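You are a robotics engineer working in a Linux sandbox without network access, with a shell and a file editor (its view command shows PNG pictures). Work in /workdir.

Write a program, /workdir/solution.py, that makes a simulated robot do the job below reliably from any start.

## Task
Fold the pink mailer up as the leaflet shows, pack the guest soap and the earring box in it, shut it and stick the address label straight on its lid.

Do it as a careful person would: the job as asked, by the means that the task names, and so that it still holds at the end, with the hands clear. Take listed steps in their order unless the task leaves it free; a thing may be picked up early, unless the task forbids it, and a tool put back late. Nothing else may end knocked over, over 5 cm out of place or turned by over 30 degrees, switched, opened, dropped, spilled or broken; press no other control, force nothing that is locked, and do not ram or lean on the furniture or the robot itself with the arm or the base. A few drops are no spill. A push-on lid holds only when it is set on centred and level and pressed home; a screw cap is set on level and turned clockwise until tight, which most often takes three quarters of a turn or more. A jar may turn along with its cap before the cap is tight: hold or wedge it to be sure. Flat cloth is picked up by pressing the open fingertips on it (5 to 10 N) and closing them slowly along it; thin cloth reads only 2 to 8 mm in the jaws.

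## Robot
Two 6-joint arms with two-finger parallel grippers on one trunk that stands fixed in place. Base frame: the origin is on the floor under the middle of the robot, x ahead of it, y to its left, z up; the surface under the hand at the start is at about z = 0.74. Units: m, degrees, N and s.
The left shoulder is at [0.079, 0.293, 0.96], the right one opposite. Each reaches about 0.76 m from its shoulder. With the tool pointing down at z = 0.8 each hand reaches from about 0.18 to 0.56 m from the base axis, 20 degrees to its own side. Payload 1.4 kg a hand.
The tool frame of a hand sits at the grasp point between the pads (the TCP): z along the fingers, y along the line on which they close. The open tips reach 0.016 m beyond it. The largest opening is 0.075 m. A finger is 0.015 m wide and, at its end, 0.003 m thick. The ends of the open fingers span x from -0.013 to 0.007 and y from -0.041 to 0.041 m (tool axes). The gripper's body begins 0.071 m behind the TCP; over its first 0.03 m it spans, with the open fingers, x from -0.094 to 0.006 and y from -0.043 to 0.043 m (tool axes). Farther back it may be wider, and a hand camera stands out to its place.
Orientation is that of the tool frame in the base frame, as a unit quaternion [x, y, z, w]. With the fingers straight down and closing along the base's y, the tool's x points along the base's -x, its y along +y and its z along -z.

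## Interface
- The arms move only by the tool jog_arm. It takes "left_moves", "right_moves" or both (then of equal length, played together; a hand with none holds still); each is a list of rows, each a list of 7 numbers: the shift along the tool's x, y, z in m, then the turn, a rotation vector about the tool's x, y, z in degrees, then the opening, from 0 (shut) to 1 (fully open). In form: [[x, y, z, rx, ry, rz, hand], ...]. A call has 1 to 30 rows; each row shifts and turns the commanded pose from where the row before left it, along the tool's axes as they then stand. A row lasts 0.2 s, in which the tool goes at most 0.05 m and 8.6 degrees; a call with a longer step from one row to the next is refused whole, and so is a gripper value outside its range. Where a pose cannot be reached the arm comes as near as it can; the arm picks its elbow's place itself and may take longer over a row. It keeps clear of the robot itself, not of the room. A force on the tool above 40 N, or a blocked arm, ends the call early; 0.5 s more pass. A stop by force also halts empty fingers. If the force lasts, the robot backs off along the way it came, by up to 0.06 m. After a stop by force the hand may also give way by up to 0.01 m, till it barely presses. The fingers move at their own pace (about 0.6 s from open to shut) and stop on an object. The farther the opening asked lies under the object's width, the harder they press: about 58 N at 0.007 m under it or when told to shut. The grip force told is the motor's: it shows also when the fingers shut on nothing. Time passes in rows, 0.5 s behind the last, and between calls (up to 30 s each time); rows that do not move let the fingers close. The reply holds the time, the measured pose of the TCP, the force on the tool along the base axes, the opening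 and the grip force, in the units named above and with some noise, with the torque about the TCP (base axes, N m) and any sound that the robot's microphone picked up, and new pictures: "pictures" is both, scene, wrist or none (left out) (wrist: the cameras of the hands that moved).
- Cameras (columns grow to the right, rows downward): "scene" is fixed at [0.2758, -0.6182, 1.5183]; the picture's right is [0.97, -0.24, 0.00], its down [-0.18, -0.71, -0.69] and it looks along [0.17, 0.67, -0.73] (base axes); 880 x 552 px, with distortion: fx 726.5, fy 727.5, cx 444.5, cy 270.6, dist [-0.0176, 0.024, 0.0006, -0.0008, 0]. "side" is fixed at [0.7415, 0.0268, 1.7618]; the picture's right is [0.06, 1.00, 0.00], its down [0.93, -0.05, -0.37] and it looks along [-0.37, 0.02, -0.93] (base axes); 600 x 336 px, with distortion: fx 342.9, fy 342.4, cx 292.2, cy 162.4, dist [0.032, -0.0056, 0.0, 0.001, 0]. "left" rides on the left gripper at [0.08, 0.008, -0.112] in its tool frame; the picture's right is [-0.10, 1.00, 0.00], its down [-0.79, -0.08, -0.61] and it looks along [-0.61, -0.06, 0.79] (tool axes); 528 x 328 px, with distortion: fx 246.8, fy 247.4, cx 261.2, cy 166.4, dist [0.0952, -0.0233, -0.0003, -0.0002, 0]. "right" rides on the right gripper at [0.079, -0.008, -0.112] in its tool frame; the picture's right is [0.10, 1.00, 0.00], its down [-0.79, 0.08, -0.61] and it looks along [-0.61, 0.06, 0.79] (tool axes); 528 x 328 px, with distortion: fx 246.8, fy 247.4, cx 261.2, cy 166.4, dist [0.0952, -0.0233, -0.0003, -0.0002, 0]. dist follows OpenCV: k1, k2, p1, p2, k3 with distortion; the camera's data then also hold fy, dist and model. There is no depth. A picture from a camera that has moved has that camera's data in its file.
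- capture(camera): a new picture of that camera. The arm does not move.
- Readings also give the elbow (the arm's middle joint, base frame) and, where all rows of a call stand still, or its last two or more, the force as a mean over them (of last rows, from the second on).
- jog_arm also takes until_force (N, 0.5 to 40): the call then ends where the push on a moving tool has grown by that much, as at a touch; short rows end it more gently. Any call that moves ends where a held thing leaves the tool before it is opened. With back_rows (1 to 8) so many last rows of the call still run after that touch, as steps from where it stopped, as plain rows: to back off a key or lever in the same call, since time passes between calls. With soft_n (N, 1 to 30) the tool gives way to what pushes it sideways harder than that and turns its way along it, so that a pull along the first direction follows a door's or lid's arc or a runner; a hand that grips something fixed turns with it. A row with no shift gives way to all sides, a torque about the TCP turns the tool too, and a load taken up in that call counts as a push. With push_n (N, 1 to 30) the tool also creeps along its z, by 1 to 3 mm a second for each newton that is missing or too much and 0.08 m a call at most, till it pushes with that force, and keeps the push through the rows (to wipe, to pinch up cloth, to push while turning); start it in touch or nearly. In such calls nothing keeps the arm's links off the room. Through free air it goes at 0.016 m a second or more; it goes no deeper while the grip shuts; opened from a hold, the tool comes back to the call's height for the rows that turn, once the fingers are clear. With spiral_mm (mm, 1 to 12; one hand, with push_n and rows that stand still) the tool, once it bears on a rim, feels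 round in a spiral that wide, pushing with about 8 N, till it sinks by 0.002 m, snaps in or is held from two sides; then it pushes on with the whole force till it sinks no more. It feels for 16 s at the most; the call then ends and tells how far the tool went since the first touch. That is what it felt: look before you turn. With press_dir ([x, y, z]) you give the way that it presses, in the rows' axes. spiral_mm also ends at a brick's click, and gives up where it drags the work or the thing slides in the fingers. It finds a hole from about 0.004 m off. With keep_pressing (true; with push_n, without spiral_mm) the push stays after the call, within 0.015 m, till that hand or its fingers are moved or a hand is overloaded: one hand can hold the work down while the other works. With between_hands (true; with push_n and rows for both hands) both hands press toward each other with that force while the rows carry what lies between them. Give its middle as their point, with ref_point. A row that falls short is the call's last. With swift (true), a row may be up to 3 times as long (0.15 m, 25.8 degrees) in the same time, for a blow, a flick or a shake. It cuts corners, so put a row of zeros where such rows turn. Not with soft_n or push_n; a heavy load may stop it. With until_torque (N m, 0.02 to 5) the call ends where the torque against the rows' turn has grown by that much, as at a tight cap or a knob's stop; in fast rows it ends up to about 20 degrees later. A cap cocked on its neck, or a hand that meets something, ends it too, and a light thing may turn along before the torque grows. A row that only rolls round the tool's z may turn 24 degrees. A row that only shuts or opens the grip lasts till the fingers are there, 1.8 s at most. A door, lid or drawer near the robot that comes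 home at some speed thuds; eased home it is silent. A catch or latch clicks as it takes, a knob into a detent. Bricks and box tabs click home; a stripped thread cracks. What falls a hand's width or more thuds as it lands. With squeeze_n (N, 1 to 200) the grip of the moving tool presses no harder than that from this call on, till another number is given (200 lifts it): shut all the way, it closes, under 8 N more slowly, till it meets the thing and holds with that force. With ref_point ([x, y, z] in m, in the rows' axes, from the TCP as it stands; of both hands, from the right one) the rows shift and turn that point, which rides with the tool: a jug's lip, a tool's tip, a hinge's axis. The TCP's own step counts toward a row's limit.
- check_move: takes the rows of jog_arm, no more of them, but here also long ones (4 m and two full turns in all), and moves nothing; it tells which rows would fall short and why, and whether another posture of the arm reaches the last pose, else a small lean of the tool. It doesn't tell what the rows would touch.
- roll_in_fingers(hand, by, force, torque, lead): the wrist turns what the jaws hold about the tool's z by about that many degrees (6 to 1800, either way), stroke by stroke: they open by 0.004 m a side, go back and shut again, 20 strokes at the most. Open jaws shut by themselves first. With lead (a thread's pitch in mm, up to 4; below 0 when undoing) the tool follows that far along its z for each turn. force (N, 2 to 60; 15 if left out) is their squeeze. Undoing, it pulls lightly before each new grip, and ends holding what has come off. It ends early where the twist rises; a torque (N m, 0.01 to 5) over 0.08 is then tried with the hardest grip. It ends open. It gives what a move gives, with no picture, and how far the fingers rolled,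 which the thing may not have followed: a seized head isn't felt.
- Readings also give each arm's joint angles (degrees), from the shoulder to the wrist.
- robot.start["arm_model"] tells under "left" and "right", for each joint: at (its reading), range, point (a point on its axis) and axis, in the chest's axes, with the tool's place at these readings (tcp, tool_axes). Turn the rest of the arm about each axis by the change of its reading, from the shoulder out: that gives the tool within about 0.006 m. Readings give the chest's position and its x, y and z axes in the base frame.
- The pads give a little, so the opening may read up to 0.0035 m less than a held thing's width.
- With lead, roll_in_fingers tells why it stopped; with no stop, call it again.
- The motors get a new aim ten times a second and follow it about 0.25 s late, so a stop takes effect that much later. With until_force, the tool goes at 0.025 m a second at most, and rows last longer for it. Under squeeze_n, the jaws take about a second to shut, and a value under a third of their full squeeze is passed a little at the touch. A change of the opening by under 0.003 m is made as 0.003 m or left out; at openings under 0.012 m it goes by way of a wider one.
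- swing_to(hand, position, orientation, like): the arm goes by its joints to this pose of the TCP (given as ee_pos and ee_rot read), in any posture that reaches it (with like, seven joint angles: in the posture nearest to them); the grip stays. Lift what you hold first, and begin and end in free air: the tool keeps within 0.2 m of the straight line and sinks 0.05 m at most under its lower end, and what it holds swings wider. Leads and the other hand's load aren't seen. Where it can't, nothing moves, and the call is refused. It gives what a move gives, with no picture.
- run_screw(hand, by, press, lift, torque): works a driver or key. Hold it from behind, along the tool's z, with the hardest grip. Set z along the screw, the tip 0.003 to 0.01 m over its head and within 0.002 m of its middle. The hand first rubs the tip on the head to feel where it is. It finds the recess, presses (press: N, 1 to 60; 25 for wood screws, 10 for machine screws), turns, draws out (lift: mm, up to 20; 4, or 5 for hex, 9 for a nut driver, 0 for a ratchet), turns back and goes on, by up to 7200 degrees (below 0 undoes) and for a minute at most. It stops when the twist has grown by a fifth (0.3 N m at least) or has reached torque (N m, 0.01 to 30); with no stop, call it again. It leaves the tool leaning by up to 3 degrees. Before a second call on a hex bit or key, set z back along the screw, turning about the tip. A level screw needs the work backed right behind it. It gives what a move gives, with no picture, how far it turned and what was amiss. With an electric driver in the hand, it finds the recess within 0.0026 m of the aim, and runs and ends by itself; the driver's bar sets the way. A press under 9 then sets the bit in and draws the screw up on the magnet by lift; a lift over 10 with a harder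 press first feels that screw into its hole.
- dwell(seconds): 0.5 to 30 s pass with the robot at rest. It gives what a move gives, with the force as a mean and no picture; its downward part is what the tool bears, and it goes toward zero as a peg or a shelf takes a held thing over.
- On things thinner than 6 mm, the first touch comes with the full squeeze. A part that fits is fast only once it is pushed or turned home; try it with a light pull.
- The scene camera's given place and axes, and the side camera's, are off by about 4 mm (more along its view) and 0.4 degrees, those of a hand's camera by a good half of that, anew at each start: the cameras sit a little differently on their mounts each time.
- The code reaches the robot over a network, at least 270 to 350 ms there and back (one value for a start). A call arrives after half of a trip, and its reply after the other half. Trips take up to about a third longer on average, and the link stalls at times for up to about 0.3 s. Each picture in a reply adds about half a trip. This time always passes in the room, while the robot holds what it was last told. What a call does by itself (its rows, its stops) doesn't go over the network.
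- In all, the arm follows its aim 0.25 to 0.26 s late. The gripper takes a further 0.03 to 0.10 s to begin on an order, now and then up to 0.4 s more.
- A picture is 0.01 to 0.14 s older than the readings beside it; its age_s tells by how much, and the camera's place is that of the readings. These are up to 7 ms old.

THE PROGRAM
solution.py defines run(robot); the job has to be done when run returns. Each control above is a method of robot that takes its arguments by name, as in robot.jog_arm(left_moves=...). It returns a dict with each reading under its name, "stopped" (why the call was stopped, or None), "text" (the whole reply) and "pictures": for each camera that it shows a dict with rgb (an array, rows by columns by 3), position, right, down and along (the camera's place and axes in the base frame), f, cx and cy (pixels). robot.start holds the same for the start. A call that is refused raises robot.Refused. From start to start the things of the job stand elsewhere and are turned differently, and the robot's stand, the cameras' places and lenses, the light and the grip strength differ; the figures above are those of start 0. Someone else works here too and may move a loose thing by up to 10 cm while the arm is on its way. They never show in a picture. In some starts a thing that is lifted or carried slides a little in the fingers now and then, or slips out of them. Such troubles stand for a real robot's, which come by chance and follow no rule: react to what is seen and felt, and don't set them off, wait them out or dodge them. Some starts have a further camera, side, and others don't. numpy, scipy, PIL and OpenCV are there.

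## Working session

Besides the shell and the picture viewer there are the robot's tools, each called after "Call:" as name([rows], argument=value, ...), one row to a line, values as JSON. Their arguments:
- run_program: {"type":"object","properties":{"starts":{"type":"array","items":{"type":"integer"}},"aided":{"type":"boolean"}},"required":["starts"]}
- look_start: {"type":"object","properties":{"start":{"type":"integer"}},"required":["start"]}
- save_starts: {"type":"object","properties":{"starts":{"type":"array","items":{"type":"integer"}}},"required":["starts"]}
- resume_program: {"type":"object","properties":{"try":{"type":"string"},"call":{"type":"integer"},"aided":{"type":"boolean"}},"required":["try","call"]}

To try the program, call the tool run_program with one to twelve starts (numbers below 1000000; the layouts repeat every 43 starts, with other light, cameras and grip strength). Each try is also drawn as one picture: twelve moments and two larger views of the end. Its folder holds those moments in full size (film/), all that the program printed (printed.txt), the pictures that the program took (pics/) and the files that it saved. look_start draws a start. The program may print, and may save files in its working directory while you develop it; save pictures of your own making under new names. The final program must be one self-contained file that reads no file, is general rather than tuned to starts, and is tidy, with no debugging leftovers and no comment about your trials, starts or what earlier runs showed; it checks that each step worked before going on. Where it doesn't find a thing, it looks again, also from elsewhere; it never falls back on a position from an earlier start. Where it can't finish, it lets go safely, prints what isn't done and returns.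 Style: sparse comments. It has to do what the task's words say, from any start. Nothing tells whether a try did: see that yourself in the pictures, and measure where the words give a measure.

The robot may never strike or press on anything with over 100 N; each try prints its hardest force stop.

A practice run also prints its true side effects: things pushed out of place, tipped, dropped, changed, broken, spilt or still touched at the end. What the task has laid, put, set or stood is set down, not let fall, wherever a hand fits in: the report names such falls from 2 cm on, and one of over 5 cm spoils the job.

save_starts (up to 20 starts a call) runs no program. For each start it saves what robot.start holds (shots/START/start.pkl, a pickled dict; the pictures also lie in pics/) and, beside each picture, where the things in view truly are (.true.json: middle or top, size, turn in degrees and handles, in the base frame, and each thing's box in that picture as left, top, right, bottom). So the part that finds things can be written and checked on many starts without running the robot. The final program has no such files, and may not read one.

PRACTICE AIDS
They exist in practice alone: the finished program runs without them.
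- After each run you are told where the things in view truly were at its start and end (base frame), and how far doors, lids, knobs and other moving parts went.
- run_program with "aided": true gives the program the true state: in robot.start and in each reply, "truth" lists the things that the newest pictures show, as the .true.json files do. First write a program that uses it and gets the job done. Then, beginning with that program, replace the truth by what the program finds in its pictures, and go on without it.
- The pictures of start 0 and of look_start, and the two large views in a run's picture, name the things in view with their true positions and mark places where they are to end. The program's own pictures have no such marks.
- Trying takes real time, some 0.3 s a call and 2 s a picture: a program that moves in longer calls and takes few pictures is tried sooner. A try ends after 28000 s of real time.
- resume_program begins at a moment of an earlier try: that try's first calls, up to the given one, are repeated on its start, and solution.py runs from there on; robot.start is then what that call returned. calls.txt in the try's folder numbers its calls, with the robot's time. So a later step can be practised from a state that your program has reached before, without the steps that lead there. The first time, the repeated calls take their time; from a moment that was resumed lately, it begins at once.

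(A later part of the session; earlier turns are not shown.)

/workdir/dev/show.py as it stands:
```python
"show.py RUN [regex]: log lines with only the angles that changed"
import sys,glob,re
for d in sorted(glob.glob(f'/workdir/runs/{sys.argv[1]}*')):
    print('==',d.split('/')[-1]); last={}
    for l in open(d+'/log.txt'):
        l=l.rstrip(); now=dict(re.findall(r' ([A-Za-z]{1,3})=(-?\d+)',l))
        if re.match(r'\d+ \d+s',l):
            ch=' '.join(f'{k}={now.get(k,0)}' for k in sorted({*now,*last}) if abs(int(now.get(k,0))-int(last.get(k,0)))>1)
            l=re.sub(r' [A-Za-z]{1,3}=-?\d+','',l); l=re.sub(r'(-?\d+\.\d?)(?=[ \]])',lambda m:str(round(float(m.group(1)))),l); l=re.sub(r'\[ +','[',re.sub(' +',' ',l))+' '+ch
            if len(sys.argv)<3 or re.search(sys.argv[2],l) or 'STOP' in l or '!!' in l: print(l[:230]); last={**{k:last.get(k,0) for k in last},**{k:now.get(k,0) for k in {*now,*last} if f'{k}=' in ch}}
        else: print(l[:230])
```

Call:
run_program(starts=[20,18,38,33], aided=true)

```text
start 20: the program ran to its end; ended at 252 s after 91 calls; force stops 0; side effects: order mailer right back ear is still touched; order mailer left inner is still touched; picture: runs/023_start20/film.png
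truly, at the start (base frame, m): pink mailer middle [0.438, 0.045, 0.741], turned -86.0 degrees; guest soap middle [0.679, 0.22, 0.749], turned 51.0 degrees; pink mailer inside top [0.442, 0.046, 0.743], turned -86.0 degrees; earring box middle [0.375, 0.306, 0.749], turned -77.0 degrees; address label middle [0.61, -0.24, 0.815], turned -64.0 degrees; pink mailer right front ear middle [0.365, -0.073, 0.741], turned to -0.0 degrees (shut 90.0, open 0.0); pink mailer front wall middle [0.356, 0.04, 0.741], turned to 0.0 degrees (shut 90.0, open 0.0); pink mailer left front ear middle [0.349, 0.152, 0.741], turned to -0.0 degrees (shut 90.0, open 0.0); pink mailer left inner wall middle [0.424, 0.236, 0.741], turned to -0.0 degrees (shut 90.0, open 0.0); pink mailer left wall top middle [0.426, 0.203, 0.741], turned to -0.0 degrees (shut 90.0, open 0.0); pink mailer left outer wall middle [0.429, 0.169, 0.741], turned to -0.0 degrees (shut 90.0, open 0.0); pink mailer right outer wall middle [0.446, -0.078, 0.741], turned to -0.0 degrees (shut 90.0, open 0.0); pink mailer right wall top middle [0.449, -0.112, 0.741], turned to -0.0 degrees (shut 90.0, open 0.0); pink mailer right inner wall middle [0.451, -0.145, 0.741], turned to -0.0 degrees (shut 90.0, open 0.0); pink mailer left back ear middle [0.51, 0.163, 0.741], turned to 0.0 degrees (shut 90.0, open 0.0); pink mailer right back ear middle [0.526, -0.061, 0.741], turned to 0.0 degrees (shut 90.0, open 0.0)
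truly, at the end (base frame, m): pink mailer middle [0.348, 0.017, 0.742], turned -94.0 degrees; guest soap middle [0.679, 0.22, 0.749], turned 51.0 degrees; pink mailer inside top [0.352, 0.017, 0.743], turned -94.0 degrees; earring box middle [0.375, 0.306, 0.749], turned -77.0 degrees; address label middle [0.61, -0.24, 0.815], turned -64.0 degrees; pink mailer left inner wall middle [0.354, 0.099, 0.815], turned to -18.9 degrees (shut 90.0, open 0.0); pink mailer right back ear middle [0.418, -0.078, 0.768], turned to 91.6 degrees (shut 90.0, open 0.0); pink mailer left wall top middle [0.356, 0.128, 0.799], turned to 99.8 degrees (shut 90.0, open 0.0); pink mailer left outer wall middle [0.356, 0.121, 0.77], turned to 69.5 degrees (shut 90.0, open 0.0); pink mailer right outer wall middle [0.338, -0.107, 0.742], turned to 0.6 degrees (shut 90.0, open 0.0); pink mailer right wall top middle [0.335, -0.14, 0.743], turned to 16.9 degrees (shut 90.0, open 0.0); pink mailer back wall middle [0.429, 0.011, 0.746], turned to 7.4 degrees (shut 90.0, open 0.0); pink mailer right inner wall middle [0.333, -0.171, 0.755], turned to 4.3 degrees (shut 90.0, open 0.0); pink mailer left back ear middle [0.432, 0.1, 0.768], turned to 91.9 degrees (shut 90.0, open 0.0); pink mailer left front ear middle [0.276, 0.135, 0.742], turned to 0.2 degrees (shut 90.0, open 0.0); pink mailer right lid wing middle [0.501, -0.1, 0.756], turned to 0.1 degrees (shut 90.0, open 0.0)
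truly, parts that move: pink mailer right front ear turns from 90 (shut) to 0 (open) degrees: -0 at the start, -0.1 to 0.8 on the way, 0.8 at the end; pink mailer front wall turns from 90 (shut) to 0 (open) degrees: 0 at the start, 0 to 2.9 on the way, 1.2 at the end; pink mailer left front ear turns from 90 (shut) to 0 (open) degrees: -0 at the start, -0.1 to 0.2 on the way, 0.2 at the end; pink mailer left inner wall turns from 90 (shut) to 0 (open) degrees: -0 at the start, -52 to 23.7 on the way, -18.9 at the end; pink mailer left wall top turns from 90 (shut) to 0 (open) degrees: -0 at the start, -0.1 to 167 on the way, 99.8 at the end; pink mailer left outer wall turns from 90 (shut) to 0 (open) degrees: -0 at the start, -0.1 to 116.2 on the way, 69.5 at the end; pink mailer right outer wall turns from 90 (shut) to 0 (open) degrees: -0 at the start, -0 to 0.6 on the way, 0.6 at the end; pink mailer right wall top turns from 90 (shut) to 0 (open) degrees: -0 at the start, -0 to 43.3 on the way, 16.9 at the end

start 18: the program ran to its end; ended at 240 s after 88 calls; force stops 0; side effects: none; picture: runs/023_start18/film.png
truly, at the start (base frame, m): pink mailer middle [0.361, -0.016, 0.741], turned -96.0 degrees; guest soap middle [0.591, 0.206, 0.749], turned 6.0 degrees; pink mailer inside top [0.365, -0.017, 0.743], turned -96.0 degrees; earring box middle [0.331, 0.255, 0.749], turned -107.0 degrees; address label middle [0.414, -0.447, 0.815], turned -123.0 degrees; pink mailer right outer wall middle [0.348, -0.14, 0.741], turned to -0.0 degrees (shut 90.0, open 0.0); pink mailer left front ear middle [0.293, 0.104, 0.741], turned to -0.0 degrees (shut 90.0, open 0.0); pink mailer right front ear middle [0.269, -0.12, 0.741],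 turned to -0.0 degrees (shut 90.0, open 0.0); pink mailer right wall top middle [0.344, -0.173, 0.741], turned to -0.0 degrees (shut 90.0, open 0.0); pink mailer left outer wall middle [0.374, 0.107, 0.741], turned to -0.0 degrees (shut 90.0, open 0.0); pink mailer right inner wall middle [0.341, -0.206, 0.741], turned to -0.0 degrees (shut 90.0, open 0.0); pink mailer left wall top middle [0.378, 0.141, 0.741], turned to -0.0 degrees (shut 90.0, open 0.0); pink mailer front wall middle [0.28, -0.008, 0.741], turned to 0.0 degrees (shut 90.0, open 0.0); pink mailer left inner wall middle [0.381, 0.174, 0.741], turned to -0.0 degrees (shut 90.0, open 0.0); pink mailer right back ear middle [0.429, -0.137, 0.741], turned to 0.0 degrees (shut 90.0, open 0.0); pink mailer left back ear middle [0.453, 0.087, 0.741], turned to 0.0 degrees (shut 90.0, open 0.0)
truly, at the end (base frame, m): pink mailer middle [0.353, -0.009, 0.742], turned -95.0 degrees; guest soap middle [0.591, 0.206, 0.749], turned 6.0 degrees; pink mailer inside top [0.357, -0.009, 0.743], turned -95.0 degrees; earring box middle [0.276, 0.27, 0.749], turned -102.0 degrees; address label middle [0.414, -0.447, 0.815], turned -123.0 degrees; pink mailer front wall middle [0.272, -0.002, 0.742], turned to 0.4 degrees (shut 90.0, open 0.0); pink mailer right outer wall middle [0.343, -0.133, 0.742], turned to 0.4 degrees (shut 90.0, open 0.0); pink mailer left outer wall middle [0.364, 0.115, 0.742], turned to 0.0 degrees (shut 90.0, open 0.0); pink mailer right front ear middle [0.264, -0.115, 0.742], turned to 1.3 degrees (shut 90.0, open 0.0); pink mailer left wall top middle [0.366, 0.148, 0.742], turned to 11.2 degrees (shut 90.0, open 0.0); pink mailer left inner wall middle [0.369, 0.179, 0.754],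 turned to 11.4 degrees (shut 90.0, open 0.0); pink mailer right back ear middle [0.427, -0.105, 0.764], turned to 91.4 degrees (shut 90.0, open 0.0); pink mailer back wall middle [0.435, -0.016, 0.742], turned to -0.1 degrees (shut 90.0, open 0.0); pink mailer left front ear middle [0.282, 0.11, 0.742], turned to 0.0 degrees (shut 90.0, open 0.0); pink mailer right wall top middle [0.341, -0.166, 0.743], turned to 13.6 degrees (shut 90.0, open 0.0); pink mailer left back ear middle [0.441, 0.075, 0.764], turned to 86.2 degrees (shut 90.0, open 0.0)
truly, parts that move: pink mailer right outer wall turns from 90 (shut) to 0 (open) degrees: -0 at the start, -0 to 12.2 on the way, 0.4 at the end; pink mailer left front ear turns from 90 (shut) to 0 (open) degrees: -0 at the start, -0 to 0.2 on the way, 0 at the end; pink mailer right front ear turns from 90 (shut) to 0 (open) degrees: -0 at the start, -0 to 1.4 on the way, 1.3 at the end; pink mailer right wall top turns from 90 (shut) to 0 (open) degrees: -0 at the start, -0.1 to 36.8 on the way, 13.6 at the end; pink mailer left outer wall turns from 90 (shut) to 0 (open) degrees: -0 at the start, -0 to 0.1 on the way, 0 at the end; pink mailer right inner wall turns from 90 (shut) to 0 (open) degrees: -0 at the start, -0 to 20.4 on the way, 5.5 at the end; pink mailer left wall top turns from 90 (shut) to 0 (open) degrees: -0 at the start, -0.1 to 29 on the way, 11.2 at the end; pink mailer front wall turns from 90 (shut) to 0 (open) degrees: 0 at the start, 0 to 2.4 on the way, 0.4 at the end

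start 38: the program ran to its end; ended at 240 s after 98 calls; force stops 0; side effects: order mailer is still touched; picture: runs/023_start38/film.png
truly, at the start (base frame, m): pink mailer middle [0.406, -0.068, 0.741], turned -104.0 degrees; guest soap middle [0.48, 0.338, 0.749], turned 26.0 degrees; pink mailer inside top [0.41, -0.069, 0.743], turned -104.0 degrees; earring box middle [0.352, 0.186, 0.749], turned -13.0 degrees; address label middle [0.466, -0.411, 0.815], turned -104.0 degrees; pink mailer right outer wall middle [0.375, -0.188, 0.741], turned to -0.0 degrees (shut 90.0, open 0.0); pink mailer right wall top middle [0.367, -0.221, 0.741], turned to -0.0 degrees (shut 90.0, open 0.0); pink mailer right front ear middle [0.3, -0.157, 0.741], turned to -0.0 degrees (shut 90.0, open 0.0); pink mailer right inner wall middle [0.359, -0.253, 0.741], turned to -0.0 degrees (shut 90.0, open 0.0); pink mailer right back ear middle [0.456, -0.197, 0.741], turned to 0.0 degrees (shut 90.0, open 0.0); pink mailer left inner wall middle [0.454, 0.117, 0.741], turned to -0.0 degrees (shut 90.0, open 0.0); pink mailer left front ear middle [0.357, 0.061, 0.741], turned to -0.0 degrees (shut 90.0, open 0.0); pink mailer front wall middle [0.327, -0.048, 0.741], turned to 0.0 degrees (shut 90.0, open 0.0); pink mailer left wall top middle [0.446, 0.085, 0.741], turned to -0.0 degrees (shut 90.0, open 0.0); pink mailer back wall middle [0.486, -0.089, 0.741], turned to -0.0 degrees (shut 90.0, open 0.0); pink mailer left outer wall middle [0.437, 0.052, 0.741], turned to -0.0 degrees (shut 90.0, open 0.0)
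truly, at the end (base frame, m): pink mailer middle [0.419, -0.009, 0.741], turned -100.0 degrees; guest soap middle [0.48, 0.338, 0.749], turned 26.0 degrees; pink mailer inside top [0.423, -0.01, 0.743], turned -100.0 degrees; earring box middle [0.35, 0.186, 0.749], turned -11.0 degrees; address label middle [0.466, -0.411, 0.815], turned -104.0 degrees; pink mailer right outer wall middle [0.397, -0.131, 0.742], turned to 0.0 degrees (shut 90.0, open 0.0); pink mailer left inner wall middle [0.453, 0.177, 0.752], turned to 3.8 degrees (shut 90.0, open 0.0); pink mailer right back ear middle [0.478, -0.134, 0.742], turned to 0.0 degrees (shut 90.0, open 0.0); pink mailer left wall top middle [0.447, 0.146, 0.742], turned to 13.7 degrees (shut 90.0, open 0.0); pink mailer back wall middle [0.5, -0.024, 0.741], turned to -0.0 degrees (shut 90.0, open 0.0); pink mailer left outer wall middle [0.441, 0.113, 0.741], turned to -0.0 degrees (shut 90.0, open 0.0); pink mailer right wall top middle [0.391, -0.164, 0.742], turned to -0.1 degrees (shut 90.0, open 0.0); pink mailer right front ear middle [0.319, -0.105, 0.742], turned to 0.1 degrees (shut 90.0, open 0.0); pink mailer left back ear middle [0.514, 0.064, 0.764], turned to 91.6 degrees (shut 90.0, open 0.0); pink mailer front wall middle [0.338, 0.005, 0.742], turned to 0.5 degrees (shut 90.0, open 0.0); pink mailer right inner wall middle [0.385, -0.197, 0.742], turned to -0.0 degrees (shut 90.0, open 0.0)
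truly, parts that move: pink mailer right outer wall turns from 90 (shut) to 0 (open) degrees: -0 at the start, -0 to 0.2 on the way, 0 at the end; pink mailer right wall top turns from 90 (shut) to 0 (open) degrees: -0 at the start, -0.1 to -0 on the way, -0.1 at the end; pink mailer right front ear turns from 90 (shut) to 0 (open) degrees: -0 at the start, -0.1 to 0.1 on the way, 0.1 at the end; pink mailer right inner wall turns from 90 (shut) to 0 (open) degrees: -0 at the start, -0 to -0 on the way, -0 at the end; pink mailer right back ear turns from 90 (shut) to 0 (open) degrees: 0 at the start, 0 to 0.1 on the way, 0 at the end; pink mailer left inner wall turns from 90 (shut) to 0 (open) degrees: -0 at the start, -0.1 to 18.3 on the way, 3.8 at the end; pink mailer left front ear turns from 90 (shut) to 0 (open) degrees: -0 at the start, -0 to 0.1 on the way, -0 at the end; pink mailer front wall turns from 90 (shut) to 0 (open) degrees: 0 at the start, 0 to 2.9 on the way, 0.5 at the end

start 33: the program ran to its end; ended at 315 s after 118 calls; force stops 0; side effects: order mailer right back ear is still touched; picture: runs/023_start33/film.png
truly, at the start (base frame, m): pink mailer middle [0.454, -0.019, 0.741], turned -108.0 degrees; guest soap middle [0.618, 0.146, 0.749], turned 142.0 degrees; pink mailer inside top [0.458, -0.02, 0.743], turned -108.0 degrees; earring box middle [0.434, 0.263, 0.749], turned 1.0 degrees; address label middle [0.415, -0.459, 0.815], turned -81.0 degrees; pink mailer left front ear middle [0.412, 0.113, 0.741], turned to -0.0 degrees (shut 90.0, open 0.0); pink mailer front wall middle [0.377, 0.006, 0.741], turned to 0.0 degrees (shut 90.0, open 0.0); pink mailer right front ear middle [0.343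, -0.101, 0.741], turned to -0.0 degrees (shut 90.0, open 0.0); pink mailer left outer wall middle [0.493, 0.099, 0.741], turned to -0.0 degrees (shut 90.0, open 0.0); pink mailer left wall top middle [0.503, 0.131, 0.741], turned to -0.0 degrees (shut 90.0, open 0.0); pink mailer right wall top middle [0.406, -0.169, 0.741], turned to -0.0 degrees (shut 90.0, open 0.0); pink mailer right inner wall middle [0.396, -0.201, 0.741], turned to -0.0 degrees (shut 90.0, open 0.0); pink mailer right outer wall middle [0.416, -0.137, 0.741], turned to -0.0 degrees (shut 90.0, open 0.0); pink mailer left inner wall middle [0.513, 0.163, 0.741], turned to -0.0 degrees (shut 90.0, open 0.0); pink mailer left back ear middle [0.566, 0.063, 0.741], turned to 0.0 degrees (shut 90.0, open 0.0); pink mailer right back ear middle [0.497, -0.151, 0.741], turned to 0.0 degrees (shut 90.0, open 0.0)
truly, at the end (base frame, m): pink mailer middle [0.371, 0.015, 0.741], turned -95.0 degrees; guest soap middle [0.619, 0.147, 0.749], turned 144.0 degrees; pink mailer inside top [0.375, 0.015, 0.743], turned -95.0 degrees; earring box middle [0.437, 0.269, 0.749], turned -9.0 degrees; address label middle [0.415, -0.459, 0.815], turned -81.0 degrees; pink mailer right back ear middle [0.415, -0.078, 0.778], turned to 94.0 degrees (shut 90.0, open 0.0); pink mailer right outer wall middle [0.359, -0.108, 0.742], turned to 0.3 degrees (shut 90.0, open 0.0); pink mailer right wall top middle [0.356, -0.142, 0.743], turned to 17.3 degrees (shut 90.0, open 0.0); pink mailer left back ear middle [0.431, 0.099, 0.778], turned to 90.5 degrees (shut 90.0, open 0.0); pink mailer right lid wing middle [0.482, -0.1, 0.828], turned to 0.1 degrees (shut 90.0, open 0.0); pink mailer back wall middle [0.441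, 0.008, 0.765], turned to 50.8 degrees (shut 90.0, open 0.0); pink mailer left outer wall middle [0.382, 0.138, 0.742], turned to 0.0 degrees (shut 90.0, open 0.0); pink mailer right inner wall middle [0.353, -0.172, 0.755], turned to 4.9 degrees (shut 90.0, open 0.0); pink mailer left front ear middle [0.301, 0.135, 0.742], turned to 0.0 degrees (shut 90.0, open 0.0); pink mailer left wall top middle [0.385, 0.172, 0.742], turned to -0.0 degrees (shut 90.0, open 0.0); pink mailer right front ear middle [0.28, -0.089, 0.742], turned to 0.3 degrees (shut 90.0, open 0.0)
truly, parts that move: pink mailer left front ear turns from 90 (shut) to 0 (open) degrees: -0 at the start, -0 to 0.1 on the way, 0 at the end; pink mailer front wall turns from 90 (shut) to 0 (open) degrees: 0 at the start, 0 to 3.1 on the way, 1.2 at the end; pink mailer right front ear turns from 90 (shut) to 0 (open) degrees: -0 at the start, -0 to 0.3 on the way, 0.3 at the end; pink mailer left outer wall turns from 90 (shut) to 0 (open) degrees: -0 at the start, -0 to -0 on the way, 0 at the end; pink mailer left wall top turns from 90 (shut) to 0 (open) degrees: -0 at the start, -0.1 to -0 on the way, -0 at the end; pink mailer right wall top turns from 90 (shut) to 0 (open) degrees: -0 at the start, -0 to 43 on the way, 17.3 at the end; pink mailer right inner wall turns from 90 (shut) to 0 (open) degrees: -0 at the start, -0 to 19.7 on the way, 4.9 at the end; pink mailer right outer wall turns from 90 (shut) to 0 (open) degrees: -0 at the start, -0 to 4.1 on the way, 0.3 at the end
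```

```bash
cd /workdir && python3 dev/show.py 023_start20 | cut -c1-150
```

```text
== 023_start20
1 2s calibrate:129 l[-174 -28 174] F[-1 -1 2] w75 r[165 -53 172] F[3 -4 -1] w75 M(5,5,-0) 
2 6s calibrate:129 l[-172 52 112] F[0 -2 2] w75 r[180 24 112] F[1 -6 0] w75 M(4,0,-1) 
3 10s calibrate:129 l[-132 -100 108] F[0 4 0] w75 r[113 -122 107] F[0 5 -1] w75 M(3,3,-1) 
4 14s calibrate:129 l[-176 -6 100] F[0 0 2] w75 r[171 -38 99] F[0 -1 2] w75 M(5,0,-1) 
5 18s slide:294 l[-86 2 4 ] F[-2 -2 10] w0 r[87 -8 6] F[0 1 12] w0 M(8,3,-1) 
6 21s slide:302 l[-33 -25 32] F[1 0 -2] w0 r[129 -52 32] F[0 0 -2] w0 M(42,-22,-5) 
7 24s bring:315 l[-204 -34 141] F[0 2 0] w75 r[204 -35 139] F[0 4 -1] w75 M(-9,16,0) 
8 28s slide:294 l[-86 -3 4] F[-3 -6 10] w0 r[85 -3 5 ] F[0 0 13] w0 M(7,3,-1) 
9 31s slide:302 l[-67 -8 32] F[2 3 -2] w0 r[97 -16 33] F[-1 0 -3] w0 M(12,0,-1) 
10 34s bring:315 l[-204 -36 141] F[1 3 0] w75 r[204 -33 138] F[-2 4 -1] w75 M(-4,14,0) 
11 38s slide:294 l[-87 -3 4] F[-4 -4 10] w0 r[86 -3 5] F[1 -1 9] w0 M(7,2,-1) 
12 40s slide:302 l[-73 -7 30] F[0 1 -2] w0 r[92 -14 32] F[-1 2 -4] w0 M(10,1,-1) 
13 43s bring:315 l[-203 -35 141] F[2 4 0] w75 r[204 -36 140] F[-2 4 -1] w75 M(-1,13,0) 
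14 48s fold_front:211 l[-204 -31 142] F[-1 -4 -1] w75 r[14 145 6] F[4 -7 18] w0 M(7,2,-1) 
15 52s flick:171 l[-33 -83 2] F[-2 -2 9] w75 M(6,2,-1) 
16 55s flick:175 l[-34 -73 5] F[-2 -5 -2] w75 M(6,2,-1) 
17 57s flick:178 l[-38 -64 52] F[-2 -10 1] w75 M(5,6,-2,t14) B=8 F=3 L=7
18 59s flick:181 l[-29 -50 81] F[1 0 -3] w75 M(4,3,-2) B=0 F=0 L=0
19 61s flick:171 l[-30 -82 2] F[2 3 10] w75 M(7,3,-1) 
20 65s flick:175 l[-33 -70 5] F[1 -3 -3] w75 M(6,5,-1) 
21 67s flick:178 l[-37 -62 49 ] F[-2 -8 0] w75 M(5,8,-2,t13) B=7 F=2 L=6
22 68s flick:181 l[-32 -51 79] F[1 0 -2] w75 M(5,6,-2) B=-1 F=0 L=1
23 71s flick:171 l[-31 -83 2] F[-2 -2 11] w75 M(7,3,-1) 
24 74s flick:175 l[-33 -73 5] F[-2 -7 -1] w75 M(7,3,-1) 
25 77s flick:178 l[-37 -64 52] F[-2 -10 0] w75 M(5,7,-1,t14) B=7 F=3 L=7
26 78s flick:181 l[-29 -50 83] F[-1 -2 -2] w75 M(5,5,-1) B=-1 F=0 L=1
27 81s flick:171 l[-31 -82 2] F[-1 0 7] w75 M(7,3,-1) 
28 84s flick:175 l[-32 -68 6] F[1 -3 -2] w75 M(7,7,-2) 
29 86s flick:178 l[-36 -59 51] F[-1 -10 0] w75 M(5,11,-2,t14) B=7 F=3 L=6
30 88s flick:181 l[-28 -48 80] F[-1 -1 -2] w75 M(5,9,-2) B=0 F=0 L=0
TROUBLE fold_front ('left',) the front does not lift
31 89s fold_front:211 l[-11 -14 92] F[-3 -4 0] w0 r[20 133 28] F[0 1 -1] w75 M(7,-10,-2) !! left hand out of reach: row 2 (row 2: the arm would meet t
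32 91s flick:171 r[13 140 70 ] F[-3 8 -1] w75 M(7,3,-1) !! right hand out of reac: row 3 (row 3: the arm would meet the other arm; short by 0.037 m an
33 92s flick:175 r[14 140 70] F[-4 8 -1] w75 M(7,3,-1) !! right hand out of reac: row 1 (row 1: the arm would meet the other arm; short by 0.045 m and
34 93s flick:178 r[14 140 70] F[-3 8 -2] w75 M(7,3,-1) !! right hand out of reac: row 1 (row 1: the arm would meet the other arm; short by 0.037 m and
35 94s flick:181 r[14 140 70] F[-3 8 0] w75 M(7,3,-1) !! right hand out of reac: row 1 (row 1: the arm would meet the other arm; short by 0.039 m and 
36 96s flick:171 r[14 140 70] F[-3 7 0] w75 M(7,3,-1) !! right hand out of reac: row 1 (row 1: the arm would meet the other arm; short by 0.044 m and 
37 97s flick:175 r[14 140 70] F[-3 8 -1] w75 M(7,3,-1) !! right hand out of reac: row 1 (row 1: the arm would meet the other arm; short by 0.043 m and
38 98s flick:178 r[14 140 70 ] F[-2 7 -1] w75 M(7,3,-1) !! right hand out of reac: row 1 (row 1: the arm would meet the other arm; short by 0.039 m an
39 99s flick:181 r[14 140 70 ] F[-3 6 -1] w75 M(7,3,-1) !! right hand out of reac: row 1 (row 1: the arm would meet the other arm; short by 0.04 m and
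40 100s flick:171 r[14 140 70] F[-2 6 0] w75 M(7,3,-1) !! right hand out of reac: row 1 (row 1: the arm would meet the other arm; short by 0.046 m and
41 101s flick:175 r[14 140 70] F[-2 5 -1] w75 M(7,3,-1) !! right hand out of reac: row 1 (row 1: the arm would meet the other arm; short by 0.043 m an
42 102s flick:178 r[14 140 70] F[-2 5 -1] w75 M(7,3,-1) !! right hand out of reac: row 1 (row 1: the arm would meet the other arm; short by 0.038 m an
43 103s flick:181 r[14 140 70] F[-2 5 -2] w75 M(7,3,-1) !! right hand out of reac: row 1 (row 1: the arm would meet the other arm; short by 0.04 m and
44 104s flick:171 r[14 140 70] F[-2 5 -1] w75 M(7,3,-1) !! right hand out of reac: row 1 (row 1: the arm would meet the other arm; short by 0.044 m an
45 106s flick:175 r[14 140 70] F[-3 5 -1] w75 M(7,3,-1) !! right hand out of reac: row 1 (row 1: the arm would meet the other arm; short by 0.046 m an
46 107s flick:178 r[14 140 71] F[-1 5 -1] w75 M(7,3,-1) !! right hand out of reac: row 1 (row 1: the arm would meet the other arm; short by 0.037 m an
47 108s flick:181 r[14 140 71] F[-1 3 -1] w75 M(7,3,-1) !! right hand out of reac: row 1 (row 1: the arm would meet the other arm; short by 0.04 m and
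TROUBLE fold_front ('right',) the front does not lift
48 111s fold_back_ear:204 l[-204 -54 144] F[1 3 0] w74 r[48 77 7 ] F[1 -1 8] w0 M(7,3,-1) 
49 115s flick:171 l[-108 68 3] F[-2 -6 2] w74 M(7,3,-1) 
50 118s flick:175 l[-96 72 6] F[-1 5 -1] w75 M(7,3,-1) 
51 121s flick:178 l[-68 73 45] F[-2 -6 -1] w74 M(7,3,-1) 
52 122s flick:181 l[-78 72 72] F[0 1 -2] w74 M(7,3,-1) 
53 125s flick:171 l[-109 69 2 ] F[2 4 5] w74 M(7,3,-1) 
54 128s flick:175 l[-94 70 6] F[-5 -6 0] w75 M(8,3,-1) LBE=2
55 130s flick:178 l[-76 70 43] F[-3 -1 1] w75 M(8,3,-1) LBE=52
56 133s overfold:190 l[-134 69 13] F[0 0 2] w35 M(8,3,-1) LBE=24
57 138s overfold:195 l[-42 70 12] F[2 5 8] w35 M(8,3,-1) LBE=172
58 140s overfold:198 l[-101 71 74] F[1 2 -2] w35 M(8,3,-1) LBE=92
59 146s fold_back_ear:204 l[-50 68 5] F[1 1 11] w0 r[206 -24 142 ] F[-1 2 0] w75 M(8,3,-1) 
60 150s flick:171 r[106 77 5] F[1 -4 7] w75 M(7,3,-1) 
61 153s flick:175 r[95 78 10] F[7 -4 -1] w75 M(7,3,-1) RBE=3
62 155s flick:178 r[70 79 49 ] F[2 -4 -1] w75 M(7,3,-1) RBE=21
63 157s flick:181 r[77 78 76] F[-1 0 -2] w75 M(7,3,-1) 
64 160s flick:171 r[106 77 5] F[-2 3 6] w75 M(7,3,-1) 
65 163s flick:175 r[89 79 12] F[4 -1 1] w75 M(7,3,-1) RBE=26
66 165s flick:178 r[66 82 51] F[5 -7 -1] w75 M(7,3,-1) RBE=72
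67 168s overfold:190 r[130 79 17] F[0 0 2] w35 M(7,3,-1) RBE=34
68 173s overfold:195 r[39 76 19] F[0 0 3] w35 M(7,3,-1) RBE=168
69 175s overfold:198 r[98 80 80 ] F[0 0 -2] w35 M(7,3,-1) RBE=89
70 179s lift_side:222 l[-48 7 4] F[-1 -2 12] w0 r[207 -30 142] F[-1 4 0] w74 M(7,3,-1) 
71 183s flick:171 r[188 25 4] F[1 -2 4] w74 M(7,3,-1) 
72 186s flick:175 r[178 25 6] F[6 0 -3] w75 M(7,3,-1) 
73 189s flick:178 r[145 25 63] F[2 0 -1] w75 M(6,3,-1) RI=20 RT=43
74 190s lift_side:224 r[149 24 76] F[-1 0 -3] w74 M(6,3,-1) RI=4 RT=17
75 196s lift_side:222 l[-202 -52 141] F[0 0 -1] w75 r[48 17 6] F[-1 1 10] w0 M(6,2,-1) 
76 200s flick:171 l[-188 15 2] F[1 -4 4] w75 M(7,3,-1) RI=0
77 203s flick:175 l[-179 16 3] F[-3 6 -3] w75 M(7,3,-1) 
78 206s flick:178 l[-148 17 58 ] F[-4 1 -1] w75 M(8,3,-1) LI=24 LT=36
79 207s lift_side:224 l[-150 17 73] F[2 5 -1] w75 M(8,3,-1) LI=6 LT=13 RI=4
80 211s raise_back:254 l[-204 -55 141] F[1 4 0] w75 r[205 -24 143] F[-1 3 0] w75 M(8,3,-1) 
81 217s swing_back_wall:247 l[-88 81 34] F[3 8 4] w2 M(7,3,-1) LBE=90 RBE=0
82 220s swing_back_wall:250 l[-91 43 45] F[0 2 0] w3 M(0,-30,-2,t1) B=14 LBE=92
83 226s raise_back:260 r[86 52 51] F[3 -4 0] w2 M(7,4,-1,t2) RBE=94
84 228s raise_back:261 l[-86 14 84] F[1 3 -3] w40 M(5,-3,1,t2) B=11 LBE=90 RBE=91
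85 232s raise_back:264 l[-202 -55 141] F[0 0 -2] w74 r[92 28 43] F[2 -1 8] w2 M(10,-28,-0) LBE=0
86 235s roll_side:271 l[-237 -19 11 ] F[0 -1 2] w0 M(5,3,-1) 
87 241s roll_side:275 l[-77 -17 57] F[-1 -3 5] w54 M(5,3,-1) B=9 LBE=98 LI=17 LT=49 LW=99
88 245s roll_side:278 l[-65 -8 39] F[-2 -4 7] w28 M(5,3,-1) STOP row 9 (left hand): the held thing left the tool; the commanded p LBE=117 LI=-24 LT=13
89 248s roll_side:279 l[-72 -9 36 ] F[2 -10 27] w22 M(5,3,-1) LBE=114 LI=-52 LT=167 LW=114
90 250s roll_side:280 l[-86 -7 88] F[0 0 -2] w26 M(4,4,-1) LBE=92 LI=-19 LT=100 LW=70
91 252s first_half:15 l[-87 -8 87] F[0 1 -2] w26 r[89 59 44 ] F[1 -1 0] w2 M(4,4,-1) 
wall 919
```

```bash
cd /workdir && for k in 18 38 33; do python3 dev/show.py 023_start$k 'flick:17[158]|bring|swing|raise|roll|overfold:198' | grep -v 'out of reac' | sed -E 's/ w7[45]//g; s/^([0-9]+) [0-9]+s flick/\1 /' | cut -c1-110; done
```

```text
== 023_start18
7 24s bring:315 l[-204 -35 141] F[-1 1 0] r[205 -37 140] F[0 2 -1] M(1,-17,-3) 
10 33s bring:315 l[-204 -35 140] F[1 4 -1] r[205 -36 138] F[-1 0 -2] M(-4,-11,-2) 
12 :171 l[-33 -84 5] F[-1 -1 16] M(-11,-1,2) 
13 :175 l[-34 -70 7] F[0 -5 0] M(-11,-0,2) 
14 :178 l[-31 -41 54] F[0 0 -2] M(-13,4,1) 
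16 :171 l[-35 -81 5] F[-1 -1 16] M(-11,-1,2) 
17 :175 l[-35 -69 7] F[-2 -6 -2] M(-11,-0,2) 
18 :178 l[-40 -57 53] F[-3 -8 -2] M(-13,6,1,t14) B=7 F=2 L=7
20 :171 l[-36 -82 5 ] F[-1 1 15] M(-11,-2,2) B=-1 F=0 L=0
21 :175 l[-36 -71 7] F[-2 -5 -1] M(-11,-2,2) 
22 :178 l[-40 -61 54] F[-3 -9 -1] M(-14,3,1,t14) B=7 F=2 L=7
24 :171 l[-34 -83 5] F[-1 -2 13] M(-11,-2,2) B=-1 F=0 L=0
25 :175 l[-36 -67 8] F[-1 -7 -2] M(-12,1,2) 
26 :178 l[-42 -55 54] F[-4 -10 0] M(-15,8,-0,t14) B=7 F=2 L=7
TROUBLE fold_front ('left',) the front does not lift
TROUBLE fold_front ('right',) the front does not lift
46 :171 l[-108 76 6] F[0 -3 11] M(-10,-2,2) 
47 :175 l[-95 78 9] F[-4 -8 1] M(-10,-2,2) 
48 :178 l[-80 80 43] F[-4 0 -1] M(-10,-1,2) LBE=44
51 119s overfold:198 l[-100 81 76] F[0 0 -3] w35 M(-10,-1,2) LBE=92
53 :171 r[107 80 2] F[1 0 2] M(-11,-2,2) 
54 :175 r[96 81 3] F[1 6 -2] M(-11,-2,2) 
55 :178 r[70 84 44] F[4 -5 0] M(-11,-2,2) RBE=11
57 :171 r[106 80 2] F[0 -1 1] M(-11,-2,2) 
58 :175 r[94 81 6] F[3 5 0] M(-11,-2,2) RBE=15
59 :178 r[70 83 44] F[4 -5 -1] M(-11,-2,2) RBE=68
62 153s overfold:198 r[100 82 74] F[-3 4 -1] w35 M(-11,-2,1) RBE=92
64 :171 r[188 27 1] F[0 0 2] M(-11,-2,2) 
65 :175 r[180 26 1] F[5 -1 -1] M(-11,-2,2) 
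66 :178 r[141 28 60] F[3 -4 1] M(-11,-2,2) RI=4 RT=10
68 :171 r[189 27 1] F[0 -2 1] M(-11,-2,2) 
69 :175 r[177 28 3] F[5 4 -1] M(-11,-2,2) 
70 :178 r[139 29 61] F[3 -2 -1] M(-11,-2,2) RI=20 RT=37 RW=12
73 :171 l[-189 26 5 ] F[0 -3 10] M(-11,-2,2) RI=0 RT=14 RW=0
74 :175 l[-179 26 7] F[-4 0 2] M(-11,-2,2) 
75 :178 l[-150 25 61] F[-3 -3 0] M(-11,-2,2) LI=29 LT=29
77 198s raise_back:254 l[-199 -67 139] F[0 4 0] r[210 -2 139] F[0 -1 -1] M(-11,-2,2) LI=9 LT=8 RI=6
78 205s swing_back_wall:247 l[-88 87 35] F[-1 -3 1] w3 M(-14,1,2) LBE=90 RBE=0
79 207s swing_back_wall:250 l[-81 80 76] F[-1 -6 15] w3 M(-37,-86,3) LBE=92 RBE=91 RT=0
80 214s raise_back:260 r[88 52 49] F[2 -1 1] w0 M(20,56,1,t7) LBE=85 RI=0 RT=14
81 216s raise_back:261 l[-84 24 86] F[0 3 -2] w40 M(6,22,2) RI=6
82 219s raise_back:264 l[-200 -60 140] F[0 -2 -2] r[92 20 35] F[-1 0 0] w0 M(6,22,2) LBE=0
83 223s roll_side:271 l[-237 -6 9] F[-1 -1 2] w0 M(-9,-3,2) 
84 229s roll_side:275 l[-78 -6 57] F[-1 0 2] w54 M(30,5,3) LBE=86 LI=11 LT=11 RI=0
85 233s roll_side:278 l[-80 -3 32] F[0 -1 0] w27 M(30,5,3) 
86 236s roll_side:279 l[-90 -8 28] F[0 0 -2] w0 M(30,5,3) 
87 238s roll_side:280 l[-89 -4 87] F[0 0 -2] w27 M(30,5,3) 
wall 816
== 023_start38
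7 24s bring:315 l[-202 -34 138] F[2 4 0] r[204 -34 141] F[-2 4 0] M(22,12,-6) 
10 33s bring:315 l[-203 -36 140] F[1 3 0] r[206 -36 140] F[0 1 -1] M(12,12,-3) 
12 :171 l[-33 -83 1] F[-1 -1 10] M(1,9,0) 
13 :175 l[-35 -74 3] F[-1 -6 0] M(1,9,-1) 
14 :178 l[-41 -62 48] F[-2 -7 -1] M(-3,15,-2,t13) B=6 F=2 L=7
16 :171 l[-33 -83 2] F[-2 -4 7] M(0,9,0) B=-1 F=0 L=0
17 :175 l[-35 -70 4] F[-3 -7 0] M(-0,13,0) 
18 :178 l[-39 -60 51] F[-5 -10 0] M(-2,17,-1,t14) B=7 F=2 L=7
20 :171 l[-33 -82 1] F[-2 -4 8] M(0,9,0) B=-1 F=0 L=0
21 :175 l[-34 -75 3] F[-3 -7 -1] M(0,9,0) 
22 :178 l[-38 -66 50] F[-2 -8 -1] M(-1,13,-1,t14) B=7 F=2 L=7
24 :171 l[-31 -82 1] F[-1 -2 7] M(-0,9,0,t1) B=-1 F=0 L=1
25 :175 l[-34 -70 4] F[-1 -5 -1] M(-1,12,-1) 
26 :178 l[-40 -61 51] F[-2 -10 0] M(-4,17,-1,t14) B=8 F=3 L=7
TROUBLE fold_front ('left',) the front does not lift
TROUBLE fold_front ('right',) the front does not lift
46 :171 l[-108 72 1] F[-2 -8 1] M(-0,9,0) 
47 :175 l[-95 74 5] F[-6 -6 0] M(-1,10,-1) LBE=3
48 :178 l[-78 75 40] F[-3 -3 -1] M(-1,10,-1) LBE=51
51 116s overfold:198 l[-101 76 73] F[1 1 -2] w35 M(-1,10,-1) LBE=92
53 :171 r[108 79 4] F[1 0 1] M(-1,9,0) 
54 :175 r[86 83 11] F[1 -2 -2] M(-1,9,0) 
55 :178 r[69 82 51] F[3 -5 0] M(-1,9,0) 
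57 :171 r[107 78 5] F[-1 0 3] M(-1,9,0) 
58 :175 r[79 84 15] F[0 0 -1] M(-1,9,0) 
59 :178 r[67 80 52] F[3 -6 1] M(-1,9,0) 
61 :171 r[108 78 6] F[-1 -1 2] M(-1,9,0) 
62 :175 r[88 82 12] F[2 -2 -1] M(-1,9,0) 
63 :178 r[72 80 53] F[3 -5 0] M(-1,9,0) 
65 :171 r[108 79 5] F[0 0 3] M(-1,9,0) 
66 :175 r[74 86 16] F[1 -1 0] M(-1,9,0) 
67 :178 r[63 82 54] F[4 -6 0] M(-1,9,0) 
TROUBLE fold_back_ear ('right',) the right back ear does not lift
70 :171 r[191 25 5 ] F[0 -1 2] M(-1,9,0) 
71 :175 r[170 29 12 ] F[0 0 -3] M(-1,9,0) 
72 :178 r[137 29 68] F[2 -6 0] M(-1,9,0) 
74 :171 r[192 24 4] F[-1 1 0] M(-1,9,0) 
75 :175 r[165 29 11] F[-1 4 -2] M(-1,9,0) 
76 :178 r[134 28 67] F[2 -3 -1] M(-1,9,0) 
78 :171 r[190 26 6] F[0 -1 2] M(-1,9,0) 
79 :175 r[174 29 11] F[-1 3 -2] M(-1,9,0) 
80 :178 r[140 26 68] F[1 -1 -2] M(-1,9,0) 
82 :171 r[190 25 5] F[0 0 1] M(-1,9,0) 
83 :175 r[161 30 14] F[0 0 -2] M(-1,9,0) 
84 :178 r[133 30 72] F[2 -3 1] M(-1,9,0) 
TROUBLE lift_side ('right',) the right inner does not lift
87 :171 l[-190 21 3] F[0 -3 1] M(-1,9,0) 
88 :175 l[-178 20 5] F[-4 -1 -2] M(2,10,0) 
89 :178 l[-139 21 59] F[-1 -1 -3] M(3,10,0) 
91 :171 l[-190 20 2] F[1 -3 2] M(-1,9,0) 
92 :175 l[-174 20 5] F[-3 6 -1] M(6,9,0) 
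93 :178 l[-134 19 59] F[0 1 -2] M(6,9,0) 
95 :171 l[-189 20 3] F[-1 -1 2] M(-1,9,0) 
96 :175 l[-180 19 4] F[-2 6 -2] M(-1,9,0) 
97 :178 l[-150 20 58] F[-3 1 -2] M(-1,9,0) LI=18 LT=37 LW=4
wall 853
== 023_start33
7 24s bring:315 l[-204 -35 140] F[2 4 1] r[204 -33 140] F[-2 4 -1] M(6,19,-6) 
10 33s bring:315 l[-204 -34 139] F[2 3 0] r[205 -33 138] F[-1 3 0] M(6,19,-6) 
13 43s bring:315 l[-203 -32 139] F[1 4 0] r[204 -34 140] F[-1 2 -1] M(4,12,-4) 
16 52s bring:315 l[-204 -34 141] F[0 4 0] r[204 -34 140] F[-1 5 -1] M(3,9,-3) 
18 :171 l[-32 -83 4] F[0 -1 11] M(2,-4,-0) 
19 :175 l[-32 -72 6] F[-2 -6 -1] M(2,-4,-0) 
20 :178 l[-38 -62 52] F[-3 -7 0] M(-1,2,-1,t14) B=7 F=2 L=7
22 :171 l[-32 -81 4] F[2 2 12] M(2,-4,-0) B=-1 F=0 L=0
23 :175 l[-34 -70 6] F[-2 -7 -1] M(1,-3,-1) 
24 :178 l[-40 -61 52] F[-3 -8 0] M(-0,2,-1,t14) B=7 F=3 L=7
26 :171 l[-33 -81 3] F[-2 -3 12] M(2,-4,-0) B=-1 F=0 L=0
27 :175 l[-34 -72 5] F[0 -5 -1] M(2,-4,-0) 
28 :178 l[-38 -63 52] F[-1 -8 -1] M(1,-0,-1,t14) B=7 F=2 L=7
30 :171 l[-33 -81 3] F[-1 0 12] M(2,-4,-0) B=-1 F=0 L=1
31 :175 l[-36 -69 6] F[2 -3 -1] M(1,-2,-1) 
32 :178 l[-40 -60 53] F[-2 -12 1] M(1,2,-1,t14) B=8 F=3 L=7
TROUBLE fold_front ('left',) the front does not lift
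TROUBLE fold_front ('right',) the front does not lift
52 :171 l[-111 74 3] F[1 6 7] M(3,-4,-0) 
53 :175 l[-95 75 7] F[-5 -8 1] M(2,-3,-0) LBE=2
54 :178 l[-74 78 43] F[-3 -6 -1] M(2,-3,-1) LBE=16
56 :171 l[-110 74 3 ] F[0 -1 4] M(3,-4,-0) 
57 :175 l[-92 75 7] F[-4 -6 0] M(3,-4,-0) LBE=18
58 :178 l[-71 78 42] F[-1 0 -1] M(3,-4,-0) LBE=64
61 146s overfold:198 l[-101 77 74] F[0 0 -2] w35 M(3,-4,-0) LBE=92
63 :171 r[107 74 4] F[0 0 2] M(3,-4,-0) 
64 :175 r[82 80 11] F[3 -3 0] M(3,-4,-0) 
65 :178 r[68 79 49] F[4 -6 0] M(3,-4,-0) 
67 :171 r[105 76 4] F[1 -1 1] M(3,-4,-0) 
68 :175 r[95 77 8 ] F[8 -2 0] M(3,-4,-0) RBE=4
69 :178 r[65 82 49] F[4 -7 1] M(3,-4,-0) RBE=14
71 :171 r[106 77 4] F[1 -2 3] M(3,-4,-0) 
72 :175 r[94 78 10] F[3 2 1] M(3,-4,-0) RBE=18
73 :178 r[72 78 48] F[4 -3 -1] M(3,-4,-0) RBE=64
76 190s overfold:198 r[99 78 78 ] F[-1 3 -1] w35 M(3,-4,-0) RBE=90
78 :171 r[188 22 3] F[2 -3 2] M(3,-4,-0) 
79 :175 r[179 24 6] F[4 1 -2] M(1,-3,-0) 
80 :178 r[135 26 64] F[3 -2 0] M(1,-3,-0) 
82 :171 r[187 23 3] F[0 -1 2] M(3,-4,-0) 
83 :175 r[176 24 6] F[5 0 -2] M(-2,-4,1) 
84 :178 r[134 27 63] F[2 -3 -1] M(-2,-4,1) RT=2
86 :171 r[187 24 3] F[-1 -1 2] M(3,-4,-0) 
87 :175 r[180 25 6] F[5 0 -2] M(3,-4,-0) 
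88 :178 r[144 24 65] F[5 -4 0] M(3,-4,-0) RI=20 RT=43 RW=4
91 :171 l[-190 16 16] F[3 1 25] M(3,-4,-0) RI=0 RT=17 RW=0
92 :175 l[-169 21 19] F[-1 6 0] M(3,-4,-0) 
93 :178 l[-137 23 73 ] F[0 4 -3] M(3,-4,-0) RI=5
95 :171 l[-192 16 16] F[2 -1 26] M(3,-4,-0) RI=0
96 :175 l[-165 24 22] F[0 -5 1] M(3,-4,-0) 
97 :178 l[-135 23 73] F[-1 0 -3] M(3,-4,-0) RI=5
99 :171 l[-192 15 16] F[3 2 25] M(3,-4,-0) RI=0
100 :175 l[-173 22 21 ] F[1 -1 0] M(3,-4,-0) 
101 :178 l[-138 22 72] F[0 2 -2] M(3,-4,-0) RI=5
103 :171 l[-191 16 15] F[2 1 25] M(3,-4,-0) RI=0
104 :175 l[-159 24 22] F[0 -4 -1] M(3,-4,-0) 
105 :178 l[-132 23 73 ] F[-1 -1 -1] M(3,-4,-0) RI=5
TROUBLE lift_side ('left',) the left inner does not lift
107 274s raise_back:254 l[-201 -66 142] F[1 3 0] r[205 -9 142] F[-1 3 -1] M(4,-5,-0) 
108 280s swing_back_wall:247 l[-91 79 30] F[4 8 -1] w2 M(0,-3,-0) LBE=90 RBE=0
109 283s swing_back_wall:250 l[-90 49 45] F[2 3 -1] w3 M(-2,-18,-1,t3) B=29 F=3
110 289s raise_back:260 r[88 52 50] F[1 0 2] w3 M(2,-3,-0,t4) F=0 RBE=91
111 292s raise_back:261 l[-89 18 85] F[1 4 -2] w39 M(2,-5,-0,t4) 
112 295s raise_back:264 l[-199 -67 142] F[0 1 -2] r[92 20 40] F[0 -1 8] w3 M(10,-33,4) B=52 LBE=0 RBE=94
113 298s roll_side:271 l[-236 -9 11] F[-1 0 2] w0 M(2,-4,-0) 
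114 304s roll_side:275 l[-80 -10 57] F[-1 0 2] w54 M(2,-4,-0) LBE=90
115 307s roll_side:278 l[-82 -8 34] F[-3 -4 0] w27 M(2,-4,-0) 
116 310s roll_side:279 l[-92 -10 30 ] F[2 3 0] w0 M(2,-4,-0) 
117 313s roll_side:280 l[-90 -8 89] F[0 -1 -3] w27 M(2,-4,-0) 
wall 1102
```

```bash
cd /workdir && sed -n '77,82p' runs/023_start18/log.txt | cut -c1-250; ls runs/023_start18/film; grep -n '^ *7[89]\|^ *80' runs/023_start18/calls.txt | cut -c1-200
```

```text
75 193s flick:178 l[-150.1   25.2   60.7] F[-3 -3  0] w75.0 M(-11,-2,2) LBE=92 LI=29 LT=29 RBE=92 RT=14
76 194s lift_side:224 l[-150.9   25.8   74.8] F[ 1  5 -1] w75.0 M(-11,-2,2) LBE=92 LI=9 LT=8 RBE=92 RI=6 RT=14
77 198s raise_back:254 l[-198.6  -66.7  138.8] F[0 4 0] w75.0 r[210.3  -2.5 139.4] F[ 0 -1 -1] w74.9 M(-11,-2,2) LBE=92 LI=9 LT=8 RBE=92 RI=6 RT=14
78 205s swing_back_wall:247 l[-88.4  87.3  34.8] F[-1 -3  1] w2.6 M(-14,1,2) LBE=90 LI=9 LT=8 RI=6 RT=14
79 207s swing_back_wall:250 l[-81.   80.2  76.5] F[-1 -6 15] w3.0 M(-37,-86,3) LBE=92 LI=9 LT=9 RBE=91 RI=6
80 214s raise_back:260 r[88.4 52.1 49.3] F[ 2 -1  1] w0.0 M(20,56,1,t7) LBE=85 LI=9 LT=9 RBE=91 RFE=1 RT=14
00_0s.png
01_21s.png
02_33s.png
03_54s.png
04_73s.png
05_91s.png
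06_103s.png
07_124s.png
08_150s.png
09_183s.png
10_205s.png
11_240s.png
78:78 205.0 s jog_arm
79:79 207.4 s jog_arm
80:80 213.7 s jog_arm
```

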